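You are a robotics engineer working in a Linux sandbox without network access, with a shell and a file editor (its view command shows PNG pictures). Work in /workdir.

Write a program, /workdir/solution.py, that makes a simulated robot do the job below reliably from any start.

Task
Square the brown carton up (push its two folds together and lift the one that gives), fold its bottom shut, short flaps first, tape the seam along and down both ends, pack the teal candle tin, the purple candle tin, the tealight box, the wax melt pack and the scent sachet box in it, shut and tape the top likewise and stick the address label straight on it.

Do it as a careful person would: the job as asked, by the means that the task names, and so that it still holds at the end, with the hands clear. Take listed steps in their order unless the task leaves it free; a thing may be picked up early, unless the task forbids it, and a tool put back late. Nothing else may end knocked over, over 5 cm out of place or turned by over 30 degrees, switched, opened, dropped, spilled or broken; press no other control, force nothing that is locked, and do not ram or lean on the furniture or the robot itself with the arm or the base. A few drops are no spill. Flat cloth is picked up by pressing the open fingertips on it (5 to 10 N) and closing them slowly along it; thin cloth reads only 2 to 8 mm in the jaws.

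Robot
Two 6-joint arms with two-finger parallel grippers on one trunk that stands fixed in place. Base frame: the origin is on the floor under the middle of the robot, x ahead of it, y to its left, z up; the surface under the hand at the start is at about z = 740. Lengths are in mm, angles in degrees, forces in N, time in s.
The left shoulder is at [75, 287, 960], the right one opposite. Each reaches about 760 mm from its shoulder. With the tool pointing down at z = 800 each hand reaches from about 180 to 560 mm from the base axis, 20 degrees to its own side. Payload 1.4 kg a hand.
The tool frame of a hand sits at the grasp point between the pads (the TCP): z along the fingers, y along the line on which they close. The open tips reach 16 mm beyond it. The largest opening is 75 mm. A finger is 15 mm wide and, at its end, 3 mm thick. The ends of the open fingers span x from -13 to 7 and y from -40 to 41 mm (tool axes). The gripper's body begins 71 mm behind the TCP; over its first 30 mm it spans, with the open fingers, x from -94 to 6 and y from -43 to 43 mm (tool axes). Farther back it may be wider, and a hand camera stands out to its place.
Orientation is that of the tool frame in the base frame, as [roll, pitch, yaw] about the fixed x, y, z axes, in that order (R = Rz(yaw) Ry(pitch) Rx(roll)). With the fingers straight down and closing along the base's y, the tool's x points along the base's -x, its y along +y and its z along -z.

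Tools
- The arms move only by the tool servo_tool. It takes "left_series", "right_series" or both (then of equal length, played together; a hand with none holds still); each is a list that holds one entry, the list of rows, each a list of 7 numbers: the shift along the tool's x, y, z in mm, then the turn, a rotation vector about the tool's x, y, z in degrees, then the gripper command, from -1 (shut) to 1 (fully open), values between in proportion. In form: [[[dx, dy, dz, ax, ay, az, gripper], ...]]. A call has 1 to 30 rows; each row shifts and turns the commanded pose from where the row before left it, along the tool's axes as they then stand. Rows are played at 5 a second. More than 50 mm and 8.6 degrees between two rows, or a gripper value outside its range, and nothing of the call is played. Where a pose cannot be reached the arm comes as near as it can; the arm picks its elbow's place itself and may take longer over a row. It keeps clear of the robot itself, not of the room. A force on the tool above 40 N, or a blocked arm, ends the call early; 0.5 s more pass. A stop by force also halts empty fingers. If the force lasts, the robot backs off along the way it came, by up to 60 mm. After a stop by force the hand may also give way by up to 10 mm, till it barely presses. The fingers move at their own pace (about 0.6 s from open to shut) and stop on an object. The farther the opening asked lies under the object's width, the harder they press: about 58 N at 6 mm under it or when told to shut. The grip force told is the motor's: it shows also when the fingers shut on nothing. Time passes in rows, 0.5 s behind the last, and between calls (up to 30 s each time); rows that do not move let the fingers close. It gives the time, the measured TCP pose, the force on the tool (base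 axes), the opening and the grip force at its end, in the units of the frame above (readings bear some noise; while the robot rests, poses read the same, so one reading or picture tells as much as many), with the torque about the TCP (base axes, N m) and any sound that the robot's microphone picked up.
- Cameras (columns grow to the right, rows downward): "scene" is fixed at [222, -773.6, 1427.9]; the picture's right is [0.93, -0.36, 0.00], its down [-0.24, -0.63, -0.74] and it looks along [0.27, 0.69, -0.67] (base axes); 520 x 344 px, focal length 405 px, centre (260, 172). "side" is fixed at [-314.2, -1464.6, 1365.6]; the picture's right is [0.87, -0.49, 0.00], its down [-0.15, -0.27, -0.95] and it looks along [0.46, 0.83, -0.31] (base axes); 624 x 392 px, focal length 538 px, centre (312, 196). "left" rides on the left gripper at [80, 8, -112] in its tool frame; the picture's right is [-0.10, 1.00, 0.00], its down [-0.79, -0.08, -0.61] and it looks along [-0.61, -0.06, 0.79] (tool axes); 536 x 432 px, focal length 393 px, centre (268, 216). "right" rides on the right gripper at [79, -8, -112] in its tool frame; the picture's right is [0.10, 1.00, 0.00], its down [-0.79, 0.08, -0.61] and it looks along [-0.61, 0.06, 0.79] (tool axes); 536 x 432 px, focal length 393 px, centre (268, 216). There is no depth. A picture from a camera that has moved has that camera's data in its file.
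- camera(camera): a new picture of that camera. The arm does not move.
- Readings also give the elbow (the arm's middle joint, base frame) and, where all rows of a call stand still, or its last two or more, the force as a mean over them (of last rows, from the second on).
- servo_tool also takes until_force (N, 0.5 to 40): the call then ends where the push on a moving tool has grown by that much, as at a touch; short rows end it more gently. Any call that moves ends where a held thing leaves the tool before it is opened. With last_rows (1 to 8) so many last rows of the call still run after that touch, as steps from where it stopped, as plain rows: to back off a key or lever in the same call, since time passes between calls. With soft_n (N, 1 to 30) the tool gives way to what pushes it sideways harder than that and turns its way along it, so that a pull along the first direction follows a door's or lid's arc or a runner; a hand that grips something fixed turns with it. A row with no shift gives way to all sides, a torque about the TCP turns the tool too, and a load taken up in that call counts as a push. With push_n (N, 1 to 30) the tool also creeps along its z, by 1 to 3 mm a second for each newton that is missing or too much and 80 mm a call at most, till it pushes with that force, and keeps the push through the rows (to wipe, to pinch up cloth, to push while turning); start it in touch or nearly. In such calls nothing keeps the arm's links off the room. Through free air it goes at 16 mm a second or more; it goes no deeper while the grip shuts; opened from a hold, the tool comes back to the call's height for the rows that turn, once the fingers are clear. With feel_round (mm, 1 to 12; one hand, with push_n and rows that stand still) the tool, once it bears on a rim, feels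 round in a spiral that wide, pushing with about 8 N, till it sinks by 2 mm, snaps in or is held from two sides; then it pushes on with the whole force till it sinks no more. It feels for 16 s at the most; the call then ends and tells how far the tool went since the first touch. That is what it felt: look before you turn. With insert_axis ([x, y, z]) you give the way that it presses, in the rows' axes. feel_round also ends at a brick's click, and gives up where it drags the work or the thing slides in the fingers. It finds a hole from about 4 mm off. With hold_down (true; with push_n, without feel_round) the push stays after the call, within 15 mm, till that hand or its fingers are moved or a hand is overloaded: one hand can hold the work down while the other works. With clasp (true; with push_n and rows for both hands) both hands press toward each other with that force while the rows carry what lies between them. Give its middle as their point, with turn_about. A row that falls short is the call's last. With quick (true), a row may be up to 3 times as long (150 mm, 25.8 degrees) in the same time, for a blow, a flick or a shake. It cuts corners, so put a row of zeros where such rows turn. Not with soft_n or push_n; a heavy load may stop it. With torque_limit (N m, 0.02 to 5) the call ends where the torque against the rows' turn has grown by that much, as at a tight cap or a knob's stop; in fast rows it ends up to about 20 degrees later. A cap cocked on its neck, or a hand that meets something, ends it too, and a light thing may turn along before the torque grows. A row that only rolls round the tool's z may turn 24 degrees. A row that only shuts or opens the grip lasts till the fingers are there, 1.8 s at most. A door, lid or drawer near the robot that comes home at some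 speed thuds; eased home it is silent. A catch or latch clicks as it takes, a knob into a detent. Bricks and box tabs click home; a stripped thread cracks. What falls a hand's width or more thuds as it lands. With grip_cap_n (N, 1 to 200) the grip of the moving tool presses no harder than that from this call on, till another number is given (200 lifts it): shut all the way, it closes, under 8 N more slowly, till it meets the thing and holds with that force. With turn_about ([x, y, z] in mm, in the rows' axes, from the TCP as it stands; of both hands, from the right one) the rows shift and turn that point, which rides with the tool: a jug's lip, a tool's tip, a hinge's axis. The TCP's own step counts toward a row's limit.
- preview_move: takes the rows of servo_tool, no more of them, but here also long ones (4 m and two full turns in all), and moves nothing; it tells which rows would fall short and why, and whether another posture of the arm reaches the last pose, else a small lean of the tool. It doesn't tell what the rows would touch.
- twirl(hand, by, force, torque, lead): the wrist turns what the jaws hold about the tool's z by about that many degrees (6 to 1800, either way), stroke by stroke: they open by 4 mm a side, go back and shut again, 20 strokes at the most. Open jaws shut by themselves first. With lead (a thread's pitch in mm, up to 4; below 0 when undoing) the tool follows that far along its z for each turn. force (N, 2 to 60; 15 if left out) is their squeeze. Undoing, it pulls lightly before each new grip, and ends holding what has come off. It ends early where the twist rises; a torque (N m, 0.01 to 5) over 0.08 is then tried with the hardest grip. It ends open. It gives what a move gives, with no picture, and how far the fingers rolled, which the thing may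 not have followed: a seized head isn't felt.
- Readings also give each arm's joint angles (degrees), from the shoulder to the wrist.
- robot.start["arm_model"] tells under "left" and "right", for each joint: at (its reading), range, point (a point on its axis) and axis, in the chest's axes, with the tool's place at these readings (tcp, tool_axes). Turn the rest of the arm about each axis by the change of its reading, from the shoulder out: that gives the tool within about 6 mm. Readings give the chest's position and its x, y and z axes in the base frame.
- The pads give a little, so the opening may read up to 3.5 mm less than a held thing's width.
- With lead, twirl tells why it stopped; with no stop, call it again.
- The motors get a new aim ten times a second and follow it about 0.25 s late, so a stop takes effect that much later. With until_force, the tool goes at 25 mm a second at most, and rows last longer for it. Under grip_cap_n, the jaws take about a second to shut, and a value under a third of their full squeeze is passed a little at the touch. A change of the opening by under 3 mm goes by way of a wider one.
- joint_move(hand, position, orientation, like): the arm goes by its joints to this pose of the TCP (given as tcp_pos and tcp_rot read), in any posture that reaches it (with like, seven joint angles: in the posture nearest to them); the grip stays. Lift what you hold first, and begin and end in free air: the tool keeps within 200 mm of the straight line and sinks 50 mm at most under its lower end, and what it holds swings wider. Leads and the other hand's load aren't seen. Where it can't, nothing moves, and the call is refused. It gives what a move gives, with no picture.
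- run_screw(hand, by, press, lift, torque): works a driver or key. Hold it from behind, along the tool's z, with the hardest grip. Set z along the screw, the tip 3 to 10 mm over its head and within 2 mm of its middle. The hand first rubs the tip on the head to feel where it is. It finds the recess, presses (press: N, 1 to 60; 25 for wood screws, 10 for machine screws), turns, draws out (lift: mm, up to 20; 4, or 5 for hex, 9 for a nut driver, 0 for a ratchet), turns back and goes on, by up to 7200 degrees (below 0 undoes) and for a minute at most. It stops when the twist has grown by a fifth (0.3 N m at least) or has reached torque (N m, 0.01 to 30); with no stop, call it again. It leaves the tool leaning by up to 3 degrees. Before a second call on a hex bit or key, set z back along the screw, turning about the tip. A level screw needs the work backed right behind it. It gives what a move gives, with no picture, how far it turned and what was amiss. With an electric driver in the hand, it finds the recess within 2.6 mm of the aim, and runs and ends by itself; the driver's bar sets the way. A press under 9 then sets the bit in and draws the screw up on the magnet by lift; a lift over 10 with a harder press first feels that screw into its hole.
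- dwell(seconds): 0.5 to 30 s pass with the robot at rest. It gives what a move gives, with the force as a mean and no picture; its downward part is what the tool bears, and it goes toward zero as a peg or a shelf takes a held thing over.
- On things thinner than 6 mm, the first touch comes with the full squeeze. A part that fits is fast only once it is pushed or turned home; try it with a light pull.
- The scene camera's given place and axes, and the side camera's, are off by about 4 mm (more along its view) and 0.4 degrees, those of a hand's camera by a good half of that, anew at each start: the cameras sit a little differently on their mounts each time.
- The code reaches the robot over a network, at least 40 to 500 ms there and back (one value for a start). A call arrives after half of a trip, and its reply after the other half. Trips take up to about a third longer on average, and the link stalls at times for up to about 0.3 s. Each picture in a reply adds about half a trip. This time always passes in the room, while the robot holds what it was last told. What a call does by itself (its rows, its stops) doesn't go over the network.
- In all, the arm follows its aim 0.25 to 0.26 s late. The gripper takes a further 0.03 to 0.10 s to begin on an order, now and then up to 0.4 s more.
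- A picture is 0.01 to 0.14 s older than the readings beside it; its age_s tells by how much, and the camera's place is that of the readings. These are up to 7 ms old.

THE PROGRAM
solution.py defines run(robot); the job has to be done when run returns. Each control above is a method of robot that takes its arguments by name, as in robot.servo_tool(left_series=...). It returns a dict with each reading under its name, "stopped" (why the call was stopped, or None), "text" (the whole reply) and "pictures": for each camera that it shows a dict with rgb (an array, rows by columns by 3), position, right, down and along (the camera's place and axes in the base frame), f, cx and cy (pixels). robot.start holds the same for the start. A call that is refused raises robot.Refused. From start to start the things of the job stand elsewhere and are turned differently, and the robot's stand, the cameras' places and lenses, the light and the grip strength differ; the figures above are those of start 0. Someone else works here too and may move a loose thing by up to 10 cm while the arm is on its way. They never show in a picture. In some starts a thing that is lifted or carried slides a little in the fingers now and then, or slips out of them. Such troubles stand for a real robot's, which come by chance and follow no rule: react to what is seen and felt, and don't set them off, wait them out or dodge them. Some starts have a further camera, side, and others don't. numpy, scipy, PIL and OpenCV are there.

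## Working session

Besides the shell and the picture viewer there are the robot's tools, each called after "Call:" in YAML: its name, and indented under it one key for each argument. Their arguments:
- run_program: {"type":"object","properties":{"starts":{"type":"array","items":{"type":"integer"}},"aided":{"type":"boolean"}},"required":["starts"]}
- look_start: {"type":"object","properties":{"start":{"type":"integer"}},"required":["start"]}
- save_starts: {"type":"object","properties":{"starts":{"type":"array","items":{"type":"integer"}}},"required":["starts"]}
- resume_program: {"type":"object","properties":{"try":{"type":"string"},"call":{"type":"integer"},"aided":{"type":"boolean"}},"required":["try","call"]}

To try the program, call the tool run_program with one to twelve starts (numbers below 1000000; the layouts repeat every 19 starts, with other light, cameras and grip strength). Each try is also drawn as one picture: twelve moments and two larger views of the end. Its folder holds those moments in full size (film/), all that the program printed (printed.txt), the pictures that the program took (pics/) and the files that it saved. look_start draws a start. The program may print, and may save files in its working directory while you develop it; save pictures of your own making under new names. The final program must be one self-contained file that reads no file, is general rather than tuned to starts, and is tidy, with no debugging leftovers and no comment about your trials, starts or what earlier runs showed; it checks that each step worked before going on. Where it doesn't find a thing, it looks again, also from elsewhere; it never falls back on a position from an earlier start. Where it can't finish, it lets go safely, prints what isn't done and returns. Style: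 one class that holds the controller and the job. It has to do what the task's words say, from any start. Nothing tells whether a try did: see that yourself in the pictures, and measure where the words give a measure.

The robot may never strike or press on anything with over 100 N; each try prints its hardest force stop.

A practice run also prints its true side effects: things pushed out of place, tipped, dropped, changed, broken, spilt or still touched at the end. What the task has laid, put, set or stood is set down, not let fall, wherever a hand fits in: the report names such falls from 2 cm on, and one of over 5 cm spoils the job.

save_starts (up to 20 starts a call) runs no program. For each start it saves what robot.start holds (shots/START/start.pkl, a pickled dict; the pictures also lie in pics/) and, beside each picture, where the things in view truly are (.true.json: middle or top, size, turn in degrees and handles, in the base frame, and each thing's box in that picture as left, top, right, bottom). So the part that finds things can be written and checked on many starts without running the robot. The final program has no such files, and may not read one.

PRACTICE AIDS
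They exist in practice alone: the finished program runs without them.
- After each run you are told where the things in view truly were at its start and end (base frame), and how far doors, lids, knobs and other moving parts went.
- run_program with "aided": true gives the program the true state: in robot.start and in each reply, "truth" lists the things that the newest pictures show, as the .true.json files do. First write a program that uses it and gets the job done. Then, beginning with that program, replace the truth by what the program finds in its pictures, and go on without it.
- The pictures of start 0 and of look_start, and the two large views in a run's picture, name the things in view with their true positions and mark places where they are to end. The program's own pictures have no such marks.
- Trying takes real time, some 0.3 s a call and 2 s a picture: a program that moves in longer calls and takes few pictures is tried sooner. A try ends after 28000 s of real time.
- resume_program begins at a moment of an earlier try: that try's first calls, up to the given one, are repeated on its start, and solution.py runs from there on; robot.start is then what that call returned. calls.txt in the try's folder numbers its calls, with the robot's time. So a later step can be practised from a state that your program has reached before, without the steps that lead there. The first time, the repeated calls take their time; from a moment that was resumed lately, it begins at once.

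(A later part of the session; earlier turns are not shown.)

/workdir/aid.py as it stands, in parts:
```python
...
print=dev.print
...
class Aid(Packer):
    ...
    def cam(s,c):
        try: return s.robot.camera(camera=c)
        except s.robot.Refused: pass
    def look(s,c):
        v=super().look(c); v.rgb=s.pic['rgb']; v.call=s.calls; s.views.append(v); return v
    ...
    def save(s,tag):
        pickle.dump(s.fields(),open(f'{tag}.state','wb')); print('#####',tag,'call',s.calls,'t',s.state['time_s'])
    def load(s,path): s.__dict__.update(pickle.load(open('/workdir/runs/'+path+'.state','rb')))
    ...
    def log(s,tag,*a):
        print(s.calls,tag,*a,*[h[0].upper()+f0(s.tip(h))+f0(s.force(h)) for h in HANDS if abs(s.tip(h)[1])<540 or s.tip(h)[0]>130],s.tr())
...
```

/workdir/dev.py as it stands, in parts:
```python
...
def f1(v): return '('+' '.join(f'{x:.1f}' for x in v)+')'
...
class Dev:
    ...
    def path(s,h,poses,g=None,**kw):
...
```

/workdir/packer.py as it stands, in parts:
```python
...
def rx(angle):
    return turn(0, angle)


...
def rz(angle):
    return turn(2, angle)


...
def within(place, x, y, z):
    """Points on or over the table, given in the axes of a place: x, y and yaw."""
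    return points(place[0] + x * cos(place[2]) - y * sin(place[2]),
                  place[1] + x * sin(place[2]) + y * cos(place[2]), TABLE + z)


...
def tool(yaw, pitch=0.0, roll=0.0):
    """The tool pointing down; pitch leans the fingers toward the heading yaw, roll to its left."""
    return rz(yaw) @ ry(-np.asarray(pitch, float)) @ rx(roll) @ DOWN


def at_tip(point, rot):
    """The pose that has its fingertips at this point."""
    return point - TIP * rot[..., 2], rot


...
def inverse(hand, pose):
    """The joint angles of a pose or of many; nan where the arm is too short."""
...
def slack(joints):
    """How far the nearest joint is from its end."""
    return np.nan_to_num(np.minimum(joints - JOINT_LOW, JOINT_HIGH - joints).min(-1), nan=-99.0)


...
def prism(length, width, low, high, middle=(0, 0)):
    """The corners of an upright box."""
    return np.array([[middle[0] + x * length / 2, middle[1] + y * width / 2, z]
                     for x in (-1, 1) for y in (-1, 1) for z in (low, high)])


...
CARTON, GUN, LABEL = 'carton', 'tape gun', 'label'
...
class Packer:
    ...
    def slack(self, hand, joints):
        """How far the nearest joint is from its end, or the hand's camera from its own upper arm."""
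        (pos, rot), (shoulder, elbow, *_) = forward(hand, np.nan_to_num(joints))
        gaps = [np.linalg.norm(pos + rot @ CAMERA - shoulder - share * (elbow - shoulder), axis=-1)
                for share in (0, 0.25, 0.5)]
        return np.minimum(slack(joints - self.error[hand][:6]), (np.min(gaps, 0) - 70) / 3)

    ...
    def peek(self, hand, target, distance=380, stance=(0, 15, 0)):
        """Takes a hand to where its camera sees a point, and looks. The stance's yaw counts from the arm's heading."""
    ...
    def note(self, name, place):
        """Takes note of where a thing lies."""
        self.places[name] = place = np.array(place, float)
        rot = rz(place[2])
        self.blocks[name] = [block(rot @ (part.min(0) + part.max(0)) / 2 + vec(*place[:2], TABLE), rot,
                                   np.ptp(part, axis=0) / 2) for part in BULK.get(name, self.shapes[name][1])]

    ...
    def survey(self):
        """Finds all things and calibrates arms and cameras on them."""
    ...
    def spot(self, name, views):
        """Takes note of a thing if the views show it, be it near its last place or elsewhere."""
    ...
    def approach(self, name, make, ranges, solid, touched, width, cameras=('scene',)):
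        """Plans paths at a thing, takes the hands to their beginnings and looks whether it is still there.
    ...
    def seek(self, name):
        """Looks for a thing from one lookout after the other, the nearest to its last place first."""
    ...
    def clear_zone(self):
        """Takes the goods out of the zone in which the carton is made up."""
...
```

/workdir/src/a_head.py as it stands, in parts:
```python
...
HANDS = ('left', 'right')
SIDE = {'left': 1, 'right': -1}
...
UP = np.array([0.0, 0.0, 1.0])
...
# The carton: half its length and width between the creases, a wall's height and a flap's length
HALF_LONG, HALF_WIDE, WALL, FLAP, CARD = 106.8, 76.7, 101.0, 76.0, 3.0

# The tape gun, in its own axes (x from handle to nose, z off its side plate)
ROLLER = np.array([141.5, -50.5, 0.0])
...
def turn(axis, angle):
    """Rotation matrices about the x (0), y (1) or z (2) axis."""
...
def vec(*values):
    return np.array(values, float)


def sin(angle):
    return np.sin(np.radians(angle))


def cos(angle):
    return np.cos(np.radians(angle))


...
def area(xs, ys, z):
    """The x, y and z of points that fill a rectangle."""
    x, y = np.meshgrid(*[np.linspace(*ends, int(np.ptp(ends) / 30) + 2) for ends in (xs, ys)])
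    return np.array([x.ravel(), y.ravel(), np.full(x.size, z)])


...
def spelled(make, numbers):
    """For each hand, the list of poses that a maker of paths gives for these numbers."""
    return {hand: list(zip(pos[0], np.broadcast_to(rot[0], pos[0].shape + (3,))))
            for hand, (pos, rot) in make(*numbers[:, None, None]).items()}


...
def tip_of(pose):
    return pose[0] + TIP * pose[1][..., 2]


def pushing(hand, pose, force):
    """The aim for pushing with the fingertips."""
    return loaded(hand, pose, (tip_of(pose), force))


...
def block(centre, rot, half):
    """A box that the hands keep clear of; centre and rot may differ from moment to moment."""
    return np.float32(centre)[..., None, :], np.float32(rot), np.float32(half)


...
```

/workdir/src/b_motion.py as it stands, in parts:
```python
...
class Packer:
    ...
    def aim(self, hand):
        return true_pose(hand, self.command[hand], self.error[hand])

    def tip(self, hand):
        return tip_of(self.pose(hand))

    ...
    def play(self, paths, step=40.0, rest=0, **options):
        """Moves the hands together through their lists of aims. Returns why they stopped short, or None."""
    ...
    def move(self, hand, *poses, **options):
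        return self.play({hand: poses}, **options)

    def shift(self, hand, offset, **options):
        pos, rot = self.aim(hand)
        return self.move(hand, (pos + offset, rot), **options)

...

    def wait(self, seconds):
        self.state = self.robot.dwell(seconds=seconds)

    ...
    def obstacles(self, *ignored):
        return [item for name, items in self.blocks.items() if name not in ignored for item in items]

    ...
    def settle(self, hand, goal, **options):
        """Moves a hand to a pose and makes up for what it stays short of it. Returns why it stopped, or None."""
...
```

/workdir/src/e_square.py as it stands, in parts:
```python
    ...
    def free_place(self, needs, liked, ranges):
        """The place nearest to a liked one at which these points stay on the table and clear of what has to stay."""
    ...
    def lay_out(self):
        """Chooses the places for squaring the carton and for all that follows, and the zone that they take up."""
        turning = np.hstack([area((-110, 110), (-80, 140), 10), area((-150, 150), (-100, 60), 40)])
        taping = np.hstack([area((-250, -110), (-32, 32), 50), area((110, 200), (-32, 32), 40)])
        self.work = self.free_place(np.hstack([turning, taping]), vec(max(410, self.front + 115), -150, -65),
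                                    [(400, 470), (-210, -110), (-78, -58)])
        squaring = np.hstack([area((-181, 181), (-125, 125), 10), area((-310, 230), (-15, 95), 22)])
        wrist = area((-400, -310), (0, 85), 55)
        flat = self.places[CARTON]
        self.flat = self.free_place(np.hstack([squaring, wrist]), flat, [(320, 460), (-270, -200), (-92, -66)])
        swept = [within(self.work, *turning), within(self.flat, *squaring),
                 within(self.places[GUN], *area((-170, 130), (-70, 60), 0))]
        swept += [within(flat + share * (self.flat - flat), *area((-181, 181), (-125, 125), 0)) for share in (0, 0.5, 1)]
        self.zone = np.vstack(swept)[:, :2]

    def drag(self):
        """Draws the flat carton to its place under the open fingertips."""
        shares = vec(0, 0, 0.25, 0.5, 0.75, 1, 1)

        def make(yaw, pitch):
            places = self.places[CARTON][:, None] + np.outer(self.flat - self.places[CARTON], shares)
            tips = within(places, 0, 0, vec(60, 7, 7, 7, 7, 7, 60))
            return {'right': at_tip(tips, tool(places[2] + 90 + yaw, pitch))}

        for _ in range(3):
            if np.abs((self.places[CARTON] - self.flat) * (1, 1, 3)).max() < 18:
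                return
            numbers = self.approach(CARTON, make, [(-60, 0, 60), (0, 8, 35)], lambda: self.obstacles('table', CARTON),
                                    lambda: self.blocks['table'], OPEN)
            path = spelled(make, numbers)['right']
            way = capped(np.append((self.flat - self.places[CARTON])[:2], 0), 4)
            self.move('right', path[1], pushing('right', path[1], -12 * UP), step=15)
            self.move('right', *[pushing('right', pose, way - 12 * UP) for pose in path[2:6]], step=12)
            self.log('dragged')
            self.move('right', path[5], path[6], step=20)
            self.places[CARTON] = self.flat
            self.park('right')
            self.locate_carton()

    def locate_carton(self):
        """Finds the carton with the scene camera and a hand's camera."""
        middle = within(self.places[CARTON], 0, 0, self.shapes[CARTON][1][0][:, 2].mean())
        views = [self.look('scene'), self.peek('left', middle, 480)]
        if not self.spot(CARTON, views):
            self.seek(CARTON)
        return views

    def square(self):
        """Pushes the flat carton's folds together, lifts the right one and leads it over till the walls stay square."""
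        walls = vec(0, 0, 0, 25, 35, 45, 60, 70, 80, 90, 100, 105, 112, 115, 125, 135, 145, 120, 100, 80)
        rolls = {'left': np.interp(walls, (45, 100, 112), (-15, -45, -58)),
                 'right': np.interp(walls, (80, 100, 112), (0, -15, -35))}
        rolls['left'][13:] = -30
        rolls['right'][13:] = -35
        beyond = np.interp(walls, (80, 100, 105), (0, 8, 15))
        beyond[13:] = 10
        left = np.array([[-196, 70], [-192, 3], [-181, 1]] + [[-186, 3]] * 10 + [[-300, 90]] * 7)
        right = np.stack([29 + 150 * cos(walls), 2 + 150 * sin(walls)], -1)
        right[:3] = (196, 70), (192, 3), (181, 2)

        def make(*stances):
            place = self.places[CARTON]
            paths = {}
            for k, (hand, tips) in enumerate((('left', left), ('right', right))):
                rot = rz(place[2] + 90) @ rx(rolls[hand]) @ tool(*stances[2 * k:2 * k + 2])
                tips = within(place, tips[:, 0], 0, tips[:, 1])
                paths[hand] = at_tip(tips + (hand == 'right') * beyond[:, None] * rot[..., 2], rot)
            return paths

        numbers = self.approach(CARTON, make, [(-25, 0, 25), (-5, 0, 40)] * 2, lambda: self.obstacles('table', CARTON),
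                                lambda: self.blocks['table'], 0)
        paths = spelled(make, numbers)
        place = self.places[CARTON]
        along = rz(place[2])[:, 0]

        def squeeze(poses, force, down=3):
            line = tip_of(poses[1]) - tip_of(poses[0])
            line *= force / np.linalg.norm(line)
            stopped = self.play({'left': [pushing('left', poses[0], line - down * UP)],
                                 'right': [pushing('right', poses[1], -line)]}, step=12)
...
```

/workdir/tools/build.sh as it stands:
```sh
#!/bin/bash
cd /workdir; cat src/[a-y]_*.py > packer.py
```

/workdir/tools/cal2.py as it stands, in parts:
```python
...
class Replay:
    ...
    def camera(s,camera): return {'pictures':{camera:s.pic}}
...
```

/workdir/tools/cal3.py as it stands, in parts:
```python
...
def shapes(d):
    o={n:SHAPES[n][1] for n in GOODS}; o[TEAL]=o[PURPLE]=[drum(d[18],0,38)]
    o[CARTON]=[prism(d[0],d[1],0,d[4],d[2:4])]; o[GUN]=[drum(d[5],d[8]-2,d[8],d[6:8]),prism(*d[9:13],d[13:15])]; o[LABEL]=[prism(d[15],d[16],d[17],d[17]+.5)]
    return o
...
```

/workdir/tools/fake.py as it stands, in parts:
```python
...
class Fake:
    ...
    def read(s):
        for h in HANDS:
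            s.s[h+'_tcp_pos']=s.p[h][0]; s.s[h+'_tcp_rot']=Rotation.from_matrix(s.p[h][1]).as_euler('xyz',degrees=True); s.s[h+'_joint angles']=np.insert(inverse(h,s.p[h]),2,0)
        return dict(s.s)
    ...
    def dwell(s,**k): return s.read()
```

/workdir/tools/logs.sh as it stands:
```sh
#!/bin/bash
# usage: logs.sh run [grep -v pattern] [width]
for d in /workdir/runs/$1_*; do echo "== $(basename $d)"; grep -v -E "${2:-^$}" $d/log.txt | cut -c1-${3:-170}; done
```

View /workdir/runs/032_start9/film.png

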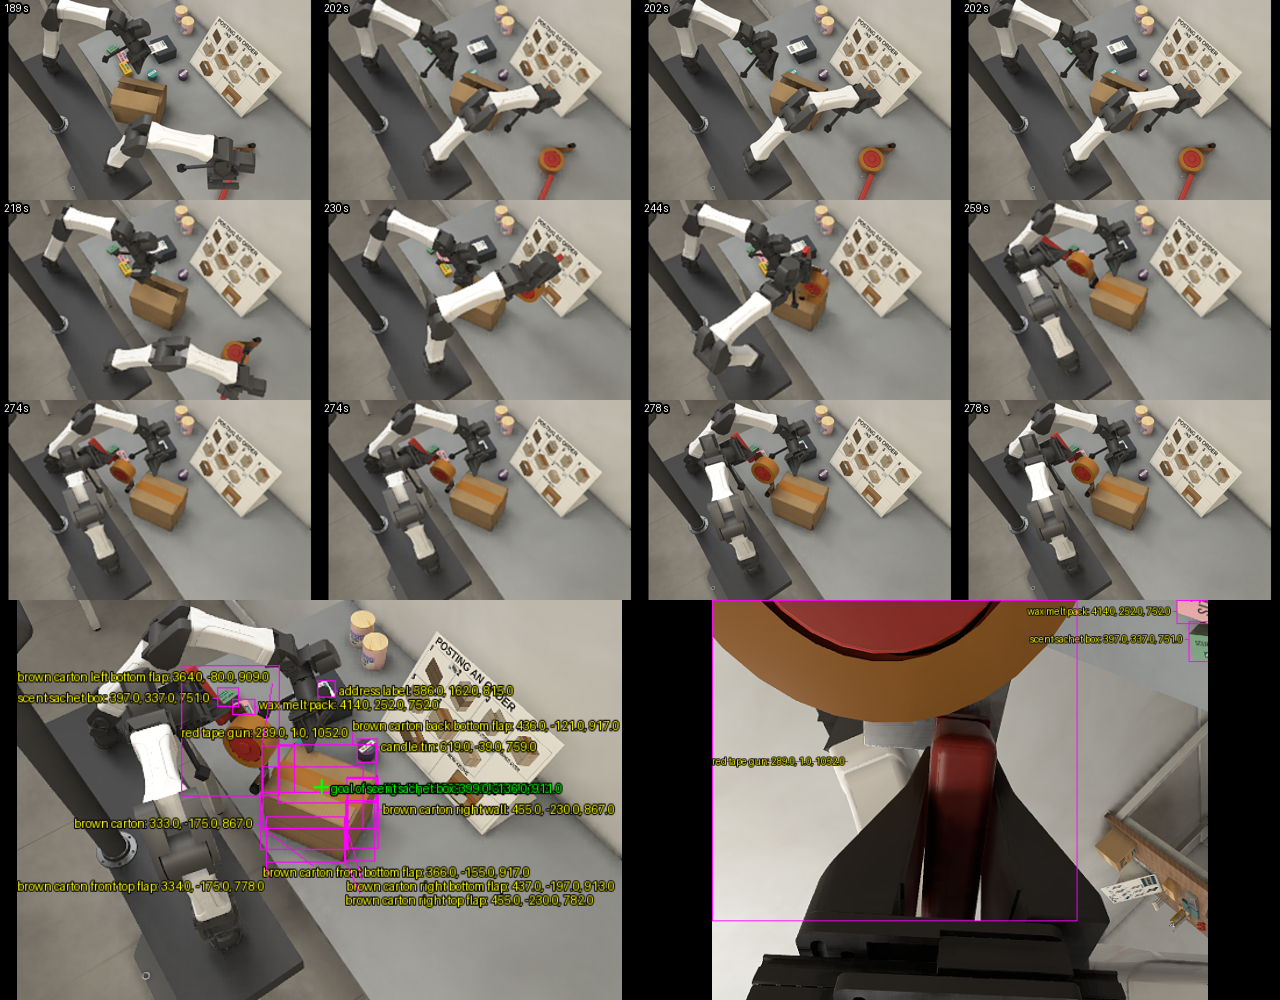

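```bash
cd /workdir; tools/build.sh; cat > /tmp/r1.py <<'E'
import sys; sys.path.insert(0,'/workdir')
from packer import *
np.set_printoptions(linewidth=200,precision=0,suppress=True)
for yaw in (-90,-78,-66):
    print('yaw',yaw,' min pitch for slack>=8: left(roll-28)/right(roll 33)')
    for y in (-180,-210,-240,-270):
        o=[]
        for x in (320,350,380,410,440,470):
            r=[]
            for hand,u,roll in (('left',-181,-28),('right',190,33)):
                ok=[p for p in range(0,45,3) if max(slack(inverse(hand,at_tip(within((x,y,yaw),u,0,3),rz(yaw+90)@rx(roll)@tool(s,p)))) for s in (-8,0,8))>=8]
                r.append(ok[0] if ok else 99)
            o.append('%2d/%2d'%tuple(r))
        print(y,*o,sep='  ')
E
python3 /tmp/r1.py; cat runs/012_start*/solution.py | head -60; cat runs/018_start*/solution.py | head -60
```

```text
yaw -90  min pitch for slack>=8: left(roll-28)/right(roll 33)
-180   0/ 0   0/ 0   0/ 0   0/ 0   0/ 0   0/ 0
-210   0/ 0   0/ 0   0/ 0   0/ 0   0/ 0   0/ 0
-240   0/ 0   0/ 0   0/ 0   0/ 0   0/ 0   0/ 3
-270   0/ 0   0/ 0   0/ 0   0/ 0   0/ 0   0/ 6
yaw -78  min pitch for slack>=8: left(roll-28)/right(roll 33)
-180   0/ 0   0/ 0   0/ 0   0/ 0   0/ 3   0/ 9
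-210   0/ 0   0/ 0   0/ 0   0/ 0   0/ 6   0/12
-240   0/ 0   0/ 0   0/ 0   0/ 6   0/ 9   0/15
-270   0/ 0   0/ 0   0/ 3   0/ 9   0/15   0/18
yaw -66  min pitch for slack>=8: left(roll-28)/right(roll 33)
-180   0/ 0   0/ 0   0/ 3   0/ 9   0/15   0/21
-210   0/ 0   0/ 0   0/ 6   0/12   0/18   0/24
-240   0/ 0   0/ 6   0/12   0/15   0/21   0/27
-270   0/ 3   0/ 9   0/15   0/21   0/27   0/33
import sys; sys.path.insert(0,'/workdir')
from dev import *
def run(robot):
    d=Dev(robot); st=d.st; d.st=lambda *a:None
    yaw=5; M=rz(yaw); o=np.array([286,-152,0])+M@[44.5,105,0]
    W=lambda *p:o+M@np.array(p,float)
    d.g={'left':-1,'right':-1}; d.tr()
    def C(th): a=np.radians(th); return np.array([0,-210-150*np.cos(a),742+150*np.sin(a)])
    def both(pl,rl,th,rr,dd,F,n=4):
        RL=M@E(0,0,rl); RR=M@E(0,0,rr)
        d.both((tip(W(*pl),RL),RL),loaded('right',tip(W(*C(th))+RR[:,2]*dd,RR),RR,M@np.array(F,float)),n=n)
        print(d.n,th,f0(d.r['right_wrist_force']),f0(pose(d.r,'right')[0]),d.r['stopped']); d.tr()
    both((0,8,745),-45,100,-15,8,(0,3,-1))
    both((0,8,745),-55,105,-30,15,(0,2,-2))
    both((0,8,745),-58,112,-35,15,(0,2,-3))
    d.cam('side')
    both((0,60,760),-58,112,-35,15,(0,1,-4))
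    both((0,200,850),-30,115,-35,15,(0,1,-4),n=6)
    for th in (125,135,145,155): both((0,200,850),-30,th,-35,10,(0,0,-3))
    d.cam('side')
    for th in (140,120,100,80): both((0,200,850),-30,th,-35,10,(0,0,0))
    d.mv('right',W(0,-300,950),M@E(0,0,-20)); d.tr()
    d.cam('side'); d.cam('scene'); d.tr(d.c)
    d.r=robot.dwell(seconds=20); d.tr()
import sys; sys.path.insert(0,'/workdir')
from dev import *
def run(robot):
    d=Dev(robot); d.g={'left':-1,'right':-1}; st=d.st; d.st=lambda *a:None
    M=rz(5); c=np.array([336,-130,0]); W=lambda *p:c+M@np.array(p,float)
    def cl(x,z,half,F,pit,n=None,up=0):
        o=[]
        for h,s in (('left',1),('right',-1)):
            R=M@E(0,pit,-38*s); o.append(loaded(h,tip(W(x,s*half,z),R),R,M@[0,-s*F,up]))
        d.both(*o,n=n); print(d.n,round(x),round(z),f0(pose(d.r,'left')[0]),f0(pose(d.r,'right')[0]),f0(d.r['left_wrist_force']),f0(d.r['right_wrist_force']),d.r['stopped'] or '',rel(d.r['truth'])); d.tr()
    cl(-35,900,150,0,0); cl(-35,780,130,0,0); cl(-35,775,108,0,0); cl(-35,775,108,5,0,n=3); d.cam('side')
    for ro in (15,30,45,60,75,90):
        a=np.radians(ro); v=ry(ro)@[-161,0,35]
        cl(126-ro*1.3+v[0],741+v[2],108,5,0,n=4,up=0.5)
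        if ro in(30,60,90): d.cam('side')
    cl(126-117+v[0],738+v[2],108,0,0,n=3); cl(126-117+v[0],738+v[2],140,0,0); cl(0,1000,200,0,20); d.cam('side'); d.cam('scene'); d.tr(d.c)
    print([(t['name'],t.get('pivot'),t.get('centre')) for t in d.c['truth'] if 'carton' in t['name']])
```

```bash
cd /workdir; python3 - <<'E'
s=open('src/e_square.py').read()
i=s.index('    def drag(self):')
head=s[:i]
head=head.replace("squaring = np.hstack([area((-181, 181), (-125, 125), 10), area((-310, 230), (-15, 95), 22)])",
 "squaring = np.hstack([area((-181, 181), (-60, 125), 10), area((-310, 280), (-15, 95), 22)])")
head=head.replace("self.flat = self.free_place(np.hstack([squaring, wrist]), flat, [(320, 460), (-270, -200), (-92, -66)])",
 "self.flat = self.free_place(np.hstack([squaring, wrist]), vec(self.front + 100, -215, -85),\n                                    [(335, 425), (-260, -180), (-92, -66)])")
body='''    def locate_carton(self):
        """Finds the carton with the scene camera and a hand's camera."""
        middle = within(self.places[CARTON], 0, 0, self.shapes[CARTON][1][0][:, 2].mean())
        views = [self.look('scene'), self.peek('left', middle, 480)]
        if not self.spot(CARTON, views):
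            self.seek(CARTON)
        return views

    def feel_table(self, poses):
        """Lowers both hands to these poses and on to the table. Returns how much higher they meet it."""
        self.play({hand: [(pos + 9 * UP, rot)] for hand, (pos, rot) in poses.items()}, step=15)
        return {hand: (self.feel(hand, -3 * UP, 8, 2) - tip_of(pose))[2] for hand, pose in poses.items()}

    def shove(self, goal, clasp, spans=(0, 0)):
        """Clasps the carton at its ends and takes it to a place. Returns whether it was between the hands.

        clasp is a point on the ends: across the carton and over the table. With spans, which tell how far it
        spans across before and after, it is tipped over its far edge on the way.
        """
        flat = clasp[1] < 10
        half = FLAT_LONG / 2 if flat else HALF_LONG
        shares = vec(0, 0, 0, 0.2, 0.4, 0.6, 0.8, 1, 1, 1, 1)
        angles = vec(0, 0, 0, 15, 30, 45, 60, 75, 90, 90, 90) * (spans[0] > 0)
        out = half + (vec(20, 18, 3, 3, 3, 3, 3, 3, 3, 12, 20) if flat else vec(40, 25, 1, 1, 1, 1, 1, 1, 1, 30, 45))
        rise = vec(70, 0, 0, 0, 0, 0, 0, 0, 0, 0, 60) + vec(0, 0, 0, 1, 1, 1, 1, 0, -3, 0, 0) * (spans[0] > 0)

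        def places():
            return self.places[CARTON][:, None] + np.outer(goal - self.places[CARTON], shares)

        def make(aside, *stances):
            near = clasp[0] + aside - spans[0] / 2
            across = near * cos(angles) + clasp[1] * sin(angles) + spans[0] / 2 - shares * sum(spans) / 2
            height = clasp[1] * cos(angles) - near * sin(angles) + rise
            return {hand: at_tip(within(places(), -SIDE[hand] * out, across, height),
                                 rz(places()[2] + 90) @ rx(-SIDE[hand] * stances[3 * k])
                                 @ tool(*stances[3 * k + 1:3 * k + 3])) for k, hand in enumerate(HANDS)}

        def touched():
            return [block(within(places(), 0, 0, 0), rz(places()[2]), (half, 150, 0 if flat else 300)),
                    *self.blocks['table']]

        ranges = ([(-110, 0, 60)] + [(0, 10, 25), (-20, 0, 20), (-5, 0, 45)] * 2 if flat else
                  [(-1, 0, 1)] + [(30, 38, 65), (-30, 0, 30), (-20, 0, 35)] * 2)
        numbers = self.approach(CARTON, make, ranges, lambda: self.obstacles('table', CARTON), touched, 0)
        paths = spelled(make, numbers)
        if flat:
            levels = self.feel_table({hand: paths[hand][1] for hand in HANDS})
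            self.log('levels', levels)
            paths = {hand: [(pos + (levels[hand] + 0.7) * UP, rot) for pos, rot in paths[hand]] for hand in HANDS}
        along = rz(places()[2])[..., 0]
        aims = {hand: [pushing(hand, pose, SIDE[hand] * 5.0 * along[k] + (-0.5 if flat else 0.4) * UP)
                       for k, pose in enumerate(paths[hand])] for hand in HANDS}
        self.play({hand: paths[hand][1:3] + aims[hand][2:3] for hand in HANDS}, step=15)
        self.log('clasped', self.span() - 2 * half)
        self.play({hand: aims[hand][3:9] for hand in HANDS}, step=12)
        self.log('shoved', self.span() - 2 * half)
        clasped = self.span() > 2 * half - 12
        self.play({hand: paths[hand][8:] for hand in HANDS}, step=15)
        self.log('released')
        self.note(CARTON, goal)
        return clasped

    def span(self):
        return np.linalg.norm(self.tip('left') - self.tip('right'))

    def squeeze(self, left, right, force, down=2.0):
        """Pushes the fingertips toward each other from these poses, the left ones also down on the table."""
        line = tip_of(right) - tip_of(left)
        line *= force / np.linalg.norm(line)
        return self.play({'left': [pushing('left', left, line - down * UP)],
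                          'right': [pushing('right', right, -line)]}, step=12)

    def square(self, hardest):
        """Pushes the flat carton's folds together, lifts the right one and leads it over till the walls stay square.

        The fingertips meet the folds with their edges, which lets the folds turn. Returns whether the carton opened.
        """
        walls = vec(0, 0, 20, 30, 45, 60, 70, 80, 90, 100, 105, 112, 115, 125, 135, 145, 120, 100, 80)
        rolls = {'left': np.interp(walls, (45, 100, 112), (-28, -45, -58)),
                 'right': np.interp(walls, (15, 50, 80, 100, 112), (33, 5, 0, -15, -35))}
        rolls['left'][12:] = -30
        rolls['right'][12:] = -35
        beyond = np.interp(walls, (15, 50, 80, 100, 105), (0, 7, 7, 14, 20))
        beyond[12:] = 15
        left = np.array([[-196, 70], [-196, 2]] + [[-188, 3]] * 10 + [[-300, 90]] * 7)
        right = np.stack([29 + 150 * cos(walls), 7 + 150 * sin(walls)], -1)
        right[:2] = (198, 70), (198, 2)
        ends = np.zeros(2)

        def make(*stances):
            place = self.places[CARTON]
            paths = {}
            for k, (hand, tips) in enumerate((('left', left), ('right', right))):
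                rot = rz(place[2] + 90) @ rx(rolls[hand]) @ tool(*stances[2 * k:2 * k + 2])
                tips = within(place, tips[:, 0] + ends[k], 0, tips[:, 1])
                paths[hand] = at_tip(tips + (hand == 'right') * beyond[:, None] * rot[..., 2], rot)
            return paths

        numbers = self.approach(CARTON, make, [(-12, 0, 12), (-5, 0, 30)] * 2, lambda: self.obstacles('table', CARTON),
                                lambda: self.blocks['table'], 0)
        paths = spelled(make, numbers)
        place = self.places[CARTON]
        along = rz(place[2])[:, 0]
        levels = self.feel_table({hand: paths[hand][1] for hand in HANDS})
        self.log('levels', levels)
        stop, fold = ((paths[hand][1][0] + (levels[hand] + rise) * UP, paths[hand][1][1])
                      for hand, rise in (('left', 0), ('right', 5)))
        self.move('left', pushing('left', stop, -2 * UP))
        self.settle('right', fold)
        met = self.feel('right', -5 * along, 12, 5)
        self.log('met', met)
        ends[:] = (self.tip('left') - within(place, -184, 0, 0)) @ along, (met - within(place, 184, 0, 0)) @ along
        fold = fold[0] + (met - tip_of(fold)) @ along * along, fold[1]
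        self.move('right', (self.pose('right')[0] + 7 * along, fold[1]))
        self.settle('right', (fold[0] + 5 * along, fold[1]))
        self.move('right', fold)
        lifted = fold[0] + 25 * UP, fold[1]
        for pose, force in ((fold, 4), (fold, 7), (lifted, 7), *((lifted, f) for f in range(10, hardest, 3)), (lifted, 6)):
            self.squeeze(stop, pose, force)
            self.log('squeeze', force, round(self.span(), 1))
        shut = self.span()
        paths = spelled(make, numbers)
        for k in range(2, 10):
            self.squeeze(paths['left'][k], paths['right'][k], 4, 3)
            self.log('arc', walls[k], round(self.span(), 1))
            if walls[k] == 45 and self.span() > shut - 14:
                self.squeeze(stop, fold, 4)
                self.play({hand: paths[hand][1::-1] for hand in HANDS}, step=15)
                return False
        for k in (10, 11):
            self.play({'left': [paths['left'][k]], 'right': [pushing('right', paths['right'][k], -2 * along - 2.5 * UP)]},
                      step=12)
            self.log('over')
        pos, rot = paths['left'][11]
        self.play({'left': [(pos - 52 * along + 15 * UP, rot), paths['left'][12]],
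                   'right': [pushing('right', paths['right'][k], -along - 4 * UP) for k in (11, 12)]}, step=20)
        self.log('over')
        self.move('right', *[pushing('right', pose, -3 * UP) for pose in paths['right'][13:16]], step=10)
        self.log('over')
        self.wait(2)
        self.move('right', *paths['right'][16:], step=12)
        self.shift('right', 40 * UP + 30 * along)
        self.log('squared')
        self.shapes[CARTON] = 'brown', [prism(2 * HALF_LONG, WALL + 2 * FLAP, 0, 2 * HALF_WIDE)]
        self.note(CARTON, vec(*within(place, ends[0] - 76, 0, 0)[:2], place[2]))
        return True
'''
open('src/e_square.py','w').write(head+body)
s=open('src/a_head.py').read()
s=s.replace("HALF_LONG, HALF_WIDE, WALL, FLAP, CARD = 106.8, 76.7, 101.0, 76.0, 3.0\n","HALF_LONG, HALF_WIDE, WALL, FLAP, CARD = 106.8, 76.7, 101.0, 76.0, 3.0\nFLAT_LONG = 362.0\n")
open('src/a_head.py','w').write(s)
s=open('src/b_motion.py').read()
s=s.replace('''    def wait(self, seconds):''','''    def feel(self, hand, step, count, give):
        """Moves a hand by steps until its fingertips stay behind by give. Returns where they met something."""
        way = step / np.linalg.norm(step)
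        lags = []
        for _ in range(count):
            stopped = self.shift(hand, step)
            lags.append((tip_of(self.aim(hand)) - self.tip(hand)) @ way)
            if stopped or lags[-1] > min(lags) + give:
                break
        return self.tip(hand) - 0.5 * (lags[-1] - min(lags)) * way * (1 - abs(way[2]))

    def wait(self, seconds):''')
open('src/b_motion.py','w').write(s)
E
tools/build.sh
cat > solution.py <<'E'
import sys; sys.path.insert(0,'/workdir')
from aid import *
@main
def run(robot):
    p=Aid(robot); p.survey(); p.save('survey')
    p.lay_out(); print('flat',p.flat,'work',p.work,'front',p.front); p.clear_zone(); p.save('cleared')
    print(p.shove(p.flat,(0,3))); p.save('slid')
    if not p.square(25): return
    p.save('squared'); p.cam('scene'); p.log('end')
    print(p.shove(p.work,(-35,35),(253,153))); p.cam('scene'); p.log('end'); p.save('flip1')
E
```

```text
(no output)
```

Call:
run_program:
  starts: [9,17]
  aided: true

```text
start 9: the program ran to its end; ended at 162 s after 100 calls; force stops 0; side effects: pk tealights was dropped, not set down; tealight box was let fall 9 cm into its place; picture: runs/039_start9/film.png
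truly, at the start (base frame, mm): brown carton middle [330.0, -148.0, 742.0], turned -85.0 degrees; candle tin middle [482.0, 55.0, 759.0], turned 5.0 degrees; brown carton inside top [286.0, -152.0, 818.0], turned -85.0 degrees; candle tin middle [619.0, -39.0, 759.0], turned 9.0 degrees; tealight box middle [387.0, 107.0, 758.0], turned 85.0 degrees; wax melt pack middle [412.0, 224.0, 752.0], turned 83.0 degrees; scent sachet box middle [397.0, 337.0, 751.0], turned -169.0 degrees; address label middle [586.0, 162.0, 815.0], turned -98.0 degrees; brown carton left bottom flap middle [243.0, -126.0, 748.0], turned to 0.0 degrees (shut 90.0, open 0.0); brown carton left wall middle [327.0, -118.0, 748.0], turned to 2.0 degrees (shut 90.0, open 0.0); brown carton front bottom flap middle [242.0, -156.0, 742.0], turned to 0.0 degrees (shut 90.0, open 0.0); brown carton left top flap middle [412.0, -110.0, 748.0], turned to 0.0 degrees (shut 90.0, open 0.0); brown carton front top flap middle [419.0, -139.0, 742.0], turned to 0.0 degrees (shut 90.0, open 0.0); label feeder middle [619.0, 157.0, 777.0], turned -98.0 degrees; brown carton back bottom flap middle [256.0, -306.0, 751.0], turned to 0.0 degrees (shut 90.0, open 0.0); brown carton back wall middle [344.0, -297.0, 751.0], turned to 178.0 degrees (shut 90.0, open 0.0)
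truly, at the end (base frame, mm): candle tin middle [482.0, 55.0, 759.0], turned 5.0 degrees; brown carton inside top [299.0, -118.0, 818.0], turned -87.0 degrees; candle tin middle [619.0, -39.0, 759.0], turned 9.0 degrees; tealight box middle [488.0, 208.0, 758.0], turned 88.0 degrees; wax melt pack middle [411.0, 224.0, 752.0], turned 83.0 degrees; scent sachet box middle [397.0, 337.0, 751.0], turned -169.0 degrees; address label middle [586.0, 162.0, 815.0], turned -98.0 degrees; brown carton left wall middle [342.0, -86.0, 748.0], turned to 2.0 degrees (shut 90.0, open 0.0); brown carton right wall middle [351.0, -296.0, 744.0], turned to 2.0 degrees (shut 90.0, open 0.0); brown carton left bottom flap middle [257.0, -90.0, 748.0], turned to 0.0 degrees (shut 90.0, open 0.0); brown carton left top flap middle [427.0, -82.0, 748.0], turned to 0.0 degrees (shut 90.0, open 0.0); brown carton back wall middle [350.0, -266.0, 751.0], turned to 178.0 degrees (shut 90.0, open 0.0); brown carton right bottom flap middle [266.0, -300.0, 744.0], turned to -0.0 degrees (shut 90.0, open 0.0); brown carton right top flap middle [436.0, -292.0, 744.0], turned to -0.0 degrees (shut 90.0, open 0.0); brown carton back bottom flap middle [261.0, -270.0, 751.0], turned to 0.0 degrees (shut 90.0, open 0.0); brown carton front bottom flap middle [254.0, -120.0, 742.0], turned to 0.0 degrees (shut 90.0, open 0.0)
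truly, parts that move: brown carton left bottom flap turns from 90 (shut) to 0 (open) degrees: 0 at the start, 0 to 0 on the way, 0 at the end; brown carton left wall turns from 90 (shut) to 0 (open) degrees: 2 at the start, 2 to 11.9 on the way, 2 at the end; brown carton front bottom flap turns from 90 (shut) to 0 (open) degrees: 0 at the start, 0 to 0 on the way, 0 at the end; brown carton left top flap turns from 90 (shut) to 0 (open) degrees: 0 at the start, 0 to 0 on the way, 0 at the end; brown carton front top flap turns from 90 (shut) to 0 (open) degrees: 0 at the start, 0 to 0 on the way, 0 at the end; brown carton back bottom flap turns from 90 (shut) to 0 (open) degrees: 0 at the start, 0 to 0 on the way, 0 at the end; brown carton back wall turns from 90 (shut) to 0 (open) degrees: 178 at the start, 168.1 to 178 on the way, 178 at the end; brown carton right bottom flap turns from 90 (shut) to 0 (open) degrees: -0 at the start, -0 to -0 on the way, -0 at the end

start 17: the program ran to its end; ended at 291 s after 146 calls; force stops 0; side effects: none; picture: runs/039_start17/film.png
truly, at the start (base frame, mm): brown carton middle [523.0, -275.0, 742.0], turned -90.0 degrees; candle tin middle [574.0, -93.0, 759.0], turned 18.0 degrees; brown carton inside top [478.0, -275.0, 818.0], turned -90.0 degrees; candle tin middle [519.0, 170.0, 759.0], turned 50.0 degrees; tealight box middle [378.0, 59.0, 758.0], turned 87.0 degrees; wax melt pack middle [459.0, -36.0, 752.0], turned -107.0 degrees; scent sachet box middle [629.0, 112.0, 751.0], turned 145.0 degrees; address label middle [666.0, -40.0, 815.0], turned -90.0 degrees; brown carton left bottom flap middle [438.0, -245.0, 748.0], turned to 0.0 degrees (shut 90.0, open 0.0);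 brown carton front bottom flap middle [434.0, -275.0, 742.0], turned to 0.0 degrees (shut 90.0, open 0.0); brown carton left wall middle [523.0, -245.0, 748.0], turned to 2.0 degrees (shut 90.0, open 0.0); brown carton back bottom flap middle [434.0, -425.0, 751.0], turned to 0.0 degrees (shut 90.0, open 0.0); brown carton left top flap middle [608.0, -245.0, 748.0], turned to 0.0 degrees (shut 90.0, open 0.0); brown carton right bottom flap middle [438.0, -455.0, 744.0], turned to -0.0 degrees (shut 90.0, open 0.0); brown carton back wall middle [523.0, -425.0, 751.0], turned to 178.0 degrees (shut 90.0, open 0.0); brown carton front top flap middle [612.0, -275.0, 742.0], turned to 0.0 degrees (shut 90.0, open 0.0)
truly, at the end (base frame, mm): candle tin middle [564.0, 272.0, 759.0], turned 19.0 degrees; brown carton inside top [461.0, -143.0, 819.0], turned -109.0 degrees; candle tin middle [519.0, 170.0, 759.0], turned 50.0 degrees; tealight box middle [415.0, 158.0, 758.0], turned 157.0 degrees; wax melt pack middle [423.0, 262.0, 752.0], turned -15.0 degrees; scent sachet box middle [629.0, 112.0, 751.0], turned 145.0 degrees; address label middle [666.0, -40.0, 815.0], turned -90.0 degrees; brown carton left wall middle [513.0, -129.0, 748.0], turned to 2.0 degrees (shut 90.0, open 0.0); brown carton right wall middle [444.0, -328.0, 744.0], turned to 2.0 degrees (shut 90.0, open 0.0); brown carton left bottom flap middle [433.0, -101.0, 748.0], turned to 0.3 degrees (shut 90.0, open 0.0); brown carton right top flap middle [524.0, -356.0, 745.0], turned to -0.0 degrees (shut 90.0, open 0.0); brown carton back wall middle [454.0, -299.0, 751.0], turned to 178.0 degrees (shut 90.0, open 0.0); brown carton left top flap middle [593.0, -157.0, 748.0], turned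 to 0.7 degrees (shut 90.0, open 0.0); brown carton right bottom flap middle [364.0, -300.0, 744.0], turned to 0.0 degrees (shut 90.0, open 0.0); brown carton front bottom flap middle [419.0, -129.0, 742.0], turned to 0.1 degrees (shut 90.0, open 0.0); brown carton back top flap middle [538.0, -328.0, 751.0], turned to 0.0 degrees (shut 90.0, open 0.0)
truly, parts that move: brown carton left bottom flap turns from 90 (shut) to 0 (open) degrees: 0 at the start, 0 to 0.4 on the way, 0.3 at the end; brown carton front bottom flap turns from 90 (shut) to 0 (open) degrees: 0 at the start, 0 to 0.1 on the way, 0.1 at the end; brown carton left wall turns from 90 (shut) to 0 (open) degrees: 2 at the start, 2 to 12.7 on the way, 2 at the end; brown carton back bottom flap turns from 90 (shut) to 0 (open) degrees: 0 at the start, 0 to 0 on the way, 0 at the end; brown carton left top flap turns from 90 (shut) to 0 (open) degrees: 0 at the start, -0.3 to 0.8 on the way, 0.7 at the end; brown carton right bottom flap turns from 90 (shut) to 0 (open) degrees: -0 at the start, -0.1 to -0 on the way, 0 at the end; brown carton back wall turns from 90 (shut) to 0 (open) degrees: 178 at the start, 167.3 to 178 on the way, 178 at the end; brown carton front top flap turns from 90 (shut) to 0 (open) degrees: 0 at the start, 0 to 0 on the way, 0 at the end
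```

```bash
cd /workdir; tools/logs.sh 039 '^  File|^      ' 150
```

```text
== 039_start17
##### survey call 32 t 80.1
flat [ 425. -215.  -85.] work [ 461.2 -147.5  -65.5] front 344.0
34 spot wax melt pack (452 -35 74) moved (-0 -6 -0) 1.00 0.82 err (-7 1 1)
45 spot wax melt pack (409 270 166) moved (-1 0 -0) 1.00 0.75 err (-14 8 1)
48 spot tealight box (367 63 -91) moved (-2 -2 -0) 0.85 0.87 err (-11 4 2)
59 spot tealight box (404 165 -22) moved (-1 0 -0) 1.00 0.82 err (-11 7 1)
63 spot teal candle tin (568 -86 2) moved (0 -2 -4) 0.77 0.52 err (-6 7 0)
77 spot teal candle tin (545 285 -6) moved (-5 0 -9) 0.82 0.57 err (26 115 0)
##### cleared call 78 t 187.6
78 plan shove 1.00 [-56.  18.  -5.  18.   7.   4.  15.] 0.1s
82 spot carton (517 -341 -90) moved (-4 6 0) 0.95 0.70 err (-4 13 0)
94 levels {'left': np.float64(2.09865654675491), 'right': np.float64(-2.7286799504257715)} L(459 -142 745)(-4 2 6) R(463 -540 740)(-2 1 6) C(523 -275 
95 clasped -25.69521833089283 L(462 -173 757)(2 -3 0) R(460 -509 743)(-1 1 0) C(525 -271 742)y-91t0 kw=178
96 shoved -26.37283902878852 L(355 -53 754)(2 -2 -1) R(379 -387 741)(2 -2 -1) C(505 -169 742)y-105t0 kw=178
97 released L(352 -19 805)(-0 0 -2) R(387 -419 800)(-1 0 -0) C(505 -169 742)y-105t0 kw=178
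False
##### slid call 97 t 220.1
97 plan square 1.00 [-0.  1.  1.  7.] 0.7s
100 spot carton FAILED
105 spot carton (478 -229 -103) moved (53 -14 -18) 0.75 1.90 err (-5 15 2)
105 plan square 0.98 [-2. 22.  1. 25.] 0.3s
109 spot carton (480 -234 -105) moved (2 -5 -2) 0.97 0.65 err (-2 10 0)
119 levels {'left': np.float64(1.4963019474128032), 'right': np.float64(-0.7285797259617084)} L(530 -45 744)(-2 1 1) R(431 -424 741)(-3 -0 7) kw=178
129 met [ 437.  -398.1  743.6] L(529 -44 744)(-0 0 0) R(438 -394 744)(-2 -6 0) kw=178
133 squeeze 4 352.7 L(525 -51 747)(3 1 1) R(437 -392 749)(-2 -2 1) kw=178
134 squeeze 7 350.3 L(524 -52 747)(-3 6 0) R(438 -391 749)(-0 -5 -0) kw=178
135 squeeze 7 350.2 L(525 -52 747)(-2 5 -0) R(436 -390 772)(-1 -4 -2) kw=178
136 squeeze 10 348.4 L(524 -53 748)(5 4 0) R(437 -389 774)(-1 -7 0) kw=178
137 squeeze 13 346.0 L(523 -54 749)(-2 10 -0) R(438 -388 775)(-3 -8 -0) kw=178
138 squeeze 16 343.3 L(522 -55 749)(8 9 1) R(437 -387 774)(-3 -10 0) kw=176 lw=4 rw=4
139 squeeze 19 339.6 L(522 -57 751)(6 11 -2) R(438 -385 775)(-2 -14 -0) kw=167 lw=13 rw=13
140 squeeze 22 337.5 L(521 -59 750)(11 11 -2) R(439 -385 777)(-4 -16 2) kw=167 lw=13 rw=13
141 squeeze 6 351.0 L(523 -51 747)(-4 5 1) R(437 -391 774)(-1 -3 -0) kw=174 lw=6 rw=6
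142 arc 20.0 351.9 L(525 -49 746)(3 -1 1) R(437 -386 794)(-5 -4 0) kw=174 lw=6 rw=6
143 arc 30.0 350.7 L(525 -48 746)(3 -1 0) R(437 -381 814)(-2 -7 -1) kw=174 lw=6 rw=6
144 arc 45.0 347.9 L(527 -46 746)(-3 2 0) R(433 -367 840)(-8 -9 2) kw=169 lw=11 rw=11
== 039_start9
##### survey call 30 t 64.0
flat [ 346.2 -200.   -88.8] work [ 410. -150.  -65.] front 248.0
32 spot tealight box (383 108 -95) moved (0 -0 0) 0.84 0.83 err (-4 1 0)
  STOP 37 stopped in row 11 (left hand): the held thing left the tool; the commanded pose is now the measured one
41 spot tealight box (483 215 -92) moved (-36 -84 2) 1.00 0.48 err (-5 7 -0)
##### cleared call 42 t 94.5
42 plan shove 1.00 [ 0. 10.  0.  0. 10.  0.  0.] 0.4s
45 spot carton (332 -222 -85) moved (-0 1 -1) 0.92 0.60 err (-2 4 0)
56 levels {'left': np.float64(-2.738087609701438), 'right': np.float64(-3.1299602668856323)} L(314 -24 740)(-0 2 6) R(350 -422 740)(-0 -0 6) C(330 -14
57 clasped -2.8541569726598937 L(319 -47 744)(-3 6 2) R(349 -404 741)(-0 -4 3) C(331 -153 742)y-85t0 kw=178
58 shoved -2.028745235023109 L(343 -27 745)(-3 3 1) R(349 -386 740)(1 -6 4) C(343 -134 742)y-88t0 kw=178
59 released L(341 -0 800)(1 -2 -1) R(351 -402 799)(-0 0 -2) C(343 -132 742)y-88t0 kw=178
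True
##### slid call 59 t 120.1
59 plan square 1.00 [ 1.  2. -0.  6.] 0.7s
62 spot carton (342 -207 -88) moved (-4 -7 1) 0.88 0.70 err (-2 4 -0)
72 levels {'left': np.float64(-1.4956589000580607), 'right': np.float64(0.1475204097855567)} L(334 -11 740)(0 6 11) R(348 -404 742)(0 -0 4) C(343 -132
82 met [ 348.4 -374.1  744.4] L(335 -10 741)(2 1 4) R(348 -371 744)(1 -4 -0) C(343 -118 742)y-87t0 kw=178
87 squeeze 4 360.5 L(334 -12 742)(-3 5 0) R(348 -372 748)(1 -4 -2) C(343 -119 742)y-87t0 kw=178
88 squeeze 7 359.1 L(334 -12 742)(0 5 1) R(348 -371 748)(2 -7 -2) C(344 -119 742)y-87t0 kw=178
89 squeeze 7 359.2 L(334 -12 742)(-2 7 2) R(347 -370 772)(-0 -4 -1) C(343 -119 748)y-88t3 kw=178
90 squeeze 10 357.6 L(334 -13 742)(-0 7 0) R(348 -369 774)(-1 -6 -0) C(344 -119 749)y-87t4 kw=178
91 squeeze 13 356.2 L(335 -14 743)(-1 9 0) R(349 -369 774)(-0 -8 1) C(344 -119 748)y-87t4 kw=177
92 squeeze 16 353.2 L(335 -15 744)(-0 12 -1) R(349 -367 774)(0 -10 0) C(344 -120 742)y-87t0 kw=169 lw=11 rw=11
93 squeeze 19 351.7 L(335 -16 745)(0 14 -2) R(349 -366 776)(-1 -13 2) C(344 -120 742)y-87t0 kw=168 lw=12 rw=12
94 squeeze 22 350.3 L(334 -17 745)(3 14 -2) R(349 -365 776)(-0 -16 2) C(344 -120 742)y-87t0 kw=168 lw=12 rw=12
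95 squeeze 6 359.4 L(333 -12 743)(0 2 -1) R(350 -370 774)(-3 -1 0) C(344 -119 745)y-87t2 kw=173 lw=7 rw=7
96 arc 20.0 359.4 L(332 -6 742)(2 0 -1) R(349 -361 795)(1 -4 -1) C(344 -112 752)y-87t5 kw=173 lw=7 rw=7
97 arc 30.0 358.3 L(333 -5 742)(-1 3 0) R(351 -355 817)(2 -7 -0) C(344 -111 758)y-87t9 kw=173 lw=7 rw=7
98 arc 45.0 356.1 L(332 -5 742)(1 5 1) R(356 -345 845)(2 -11 3) C(346 -109 764)y-86t12 kw=169 lw=11 rw=11
```

```bash
cd /workdir; sed -n 30,42p runs/039_start9/calls.txt | cut -c1-420; cat runs/039_start9/printed.txt | head; ls runs/039_start9/film
```

```text
30 64.0 s servo_tool
31 74.2 s servo_tool
32 74.4 s camera
33 75.4 s servo_tool
34 78.8 s servo_tool
35 81.5 s servo_tool
36 82.7 s servo_tool
37 85.5 s servo_tool
38 87.3 s servo_tool
39 89.0 s servo_tool
40 90.2 s servo_tool
41 90.3 s camera
42 94.5 s servo_tool
00_0s.png
01_9s.png
02_28s.png
03_40s.png
04_59s.png
05_74s.png
06_95s.png
07_104s.png
08_122s.png
09_130s.png
10_154s.png
11_162s.png
```

```bash
cd /workdir; python3 - <<'E'
s=open('src/b_motion.py').read()
i=s.index('    def feel(self'); j=s.index('    def wait(self')
s=s[:i]+'''    def feel(self, steps, count, give):
        """Moves hands by their steps until their fingertips stay behind by give. Returns where they met something."""
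        lags = {hand: [] for hand in steps}
        met = {}
        for _ in range(count):
            moving = [hand for hand in steps if hand not in met]
            stopped = self.play({hand: [(self.aim(hand)[0] + steps[hand], self.aim(hand)[1])] for hand in moving})
            for hand in moving:
                way = steps[hand] / np.linalg.norm(steps[hand])
                lags[hand].append((tip_of(self.aim(hand)) - self.tip(hand)) @ way)
                behind = lags[hand][-1] - min(lags[hand])
                if stopped or behind > give:
                    met[hand] = self.tip(hand) - 0.4 * behind * (1 - abs(way[2])) * way
            if len(met) == len(steps):
                return met
        return None

'''+s[j:]
open('src/b_motion.py','w').write(s)
s=open('src/e_square.py').read()
i=s.index('    def feel_table('); j=s.index('    def shove(')
s=s[:i]+'''    def feel_table(self, poses):
        """Lowers both hands to these poses and on to the table. Returns how much higher they meet it."""
        self.play({hand: [(pos + 9 * UP, rot)] for hand, (pos, rot) in poses.items()}, step=15)
        met = self.feel(dict.fromkeys(HANDS, -3 * UP), 8, 2)
        return {hand: (met[hand] - tip_of(pose))[2] if met else 0.0 for hand, pose in poses.items()}

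'''+s[j:]
i=s.index("        if flat:\n            levels"); j=s.index("        self.note(CARTON, goal)")
s=s[:i]+'''        along = rz(places()[2])[..., 0]
        levels = self.feel_table({hand: paths[hand][1] for hand in HANDS}) if flat else dict.fromkeys(HANDS, 0.0)
        self.log('levels', f1(levels.values()))
        paths = {hand: [(pos + (levels[hand] + 0.5) * UP, rot) for pos, rot in paths[hand]] for hand in HANDS}
        self.play({hand: paths[hand][1:2] for hand in HANDS}, step=15)
        met = self.feel({hand: 5 * SIDE[hand] * along[0] for hand in HANDS}, 8, 3.5)
        if not met:
            self.play({hand: paths[hand][1::-1] for hand in HANDS}, step=15)
            return False
        offsets = {hand: (met[hand] - tip_of(paths[hand][2])) @ along[0] for hand in HANDS}
        self.log('met', f1(offsets.values()))
        spare = (offsets['right'] - offsets['left']) / 2
        aims = {}
        for hand in HANDS:
            shifts = offsets[hand] * (1 - shares) - SIDE[hand] * spare * shares
            paths[hand] = [(pos + shift * way, rot) for (pos, rot), shift, way in zip(paths[hand], shifts, along)]
            aims[hand] = [pushing(hand, pose, SIDE[hand] * 5.0 * way + (-1.0 if flat else 0.4) * UP)
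                          for pose, way in zip(paths[hand], along)]
        self.play({hand: aims[hand][2:3] for hand in HANDS}, step=15)
        span = self.span()
        self.log('clasped', round(self.span() - 2 * half, 1))
        self.play({hand: aims[hand][3:9] for hand in HANDS}, step=12)
        self.log('shoved', round(self.span() - 2 * half, 1))
        clasped = self.span() > span - 8
        self.play({hand: paths[hand][8:] for hand in HANDS}, step=15)
        self.log('released')
'''+s[j:]
s=s.replace("vec(40, 25, 1, 1, 1, 1, 1, 1, 1, 30, 45))","vec(40, 20, 3, 3, 3, 3, 3, 3, 3, 30, 45))")
s=s.replace("""        met = self.feel('right', -5 * along, 12, 5)
        self.log('met', met)
""","""        met = self.feel({'right': -5 * along}, 12, 5)
        if not met:
            self.play({hand: paths[hand][1::-1] for hand in HANDS}, step=15)
            return False
        met = met['right']
        self.log('met', met)
""")
s=s.replace("*((lifted, f) for f in range(10, hardest, 3)), (lifted, 6)):","*((lifted, f) for f in range(10, hardest, 3)), (lifted, 12)):")
s=s.replace("self.squeeze(paths['left'][k], paths['right'][k], 4, 3)","self.squeeze(paths['left'][k], paths['right'][k], np.interp(walls[k], (20, 45, 70), (13, 9, 5)), 3)")
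s=s.replace("[[-188, 3]] * 10","[[-186, 3]] * 10")
s=s.replace("self.span() > shut - 14","self.span() > shut - 12")
s=s.replace("f1(","__import__('dev').f1(")
s=s.replace("self.log('levels', levels)","self.log('levels', __import__('dev').f1(levels.values()))")
open('src/e_square.py','w').write(s)
E
tools/build.sh
cat >> aid.py <<'E'
def resume(robot,path):
    r=robot.dwell(seconds=0.5); robot.start.update(r); p=Aid(robot); st=p.state; p.load(path); p.state=st; p.calls+=1; return p
E
cat > solution.py <<'E'
import sys; sys.path.insert(0,'/workdir')
from aid import *
@main
def run(robot):
    p=resume(robot,'039_start17/cleared')
    print(p.shove(p.flat,(0,3))); p.save('slid')
    if not p.square(25): return
    p.save('squared'); p.cam('scene'); p.log('end')
    print(p.shove(p.work,(-35,35),(253,153))); p.cam('scene'); p.log('end'); p.save('flip1')
E
```

```text
(no output)
```

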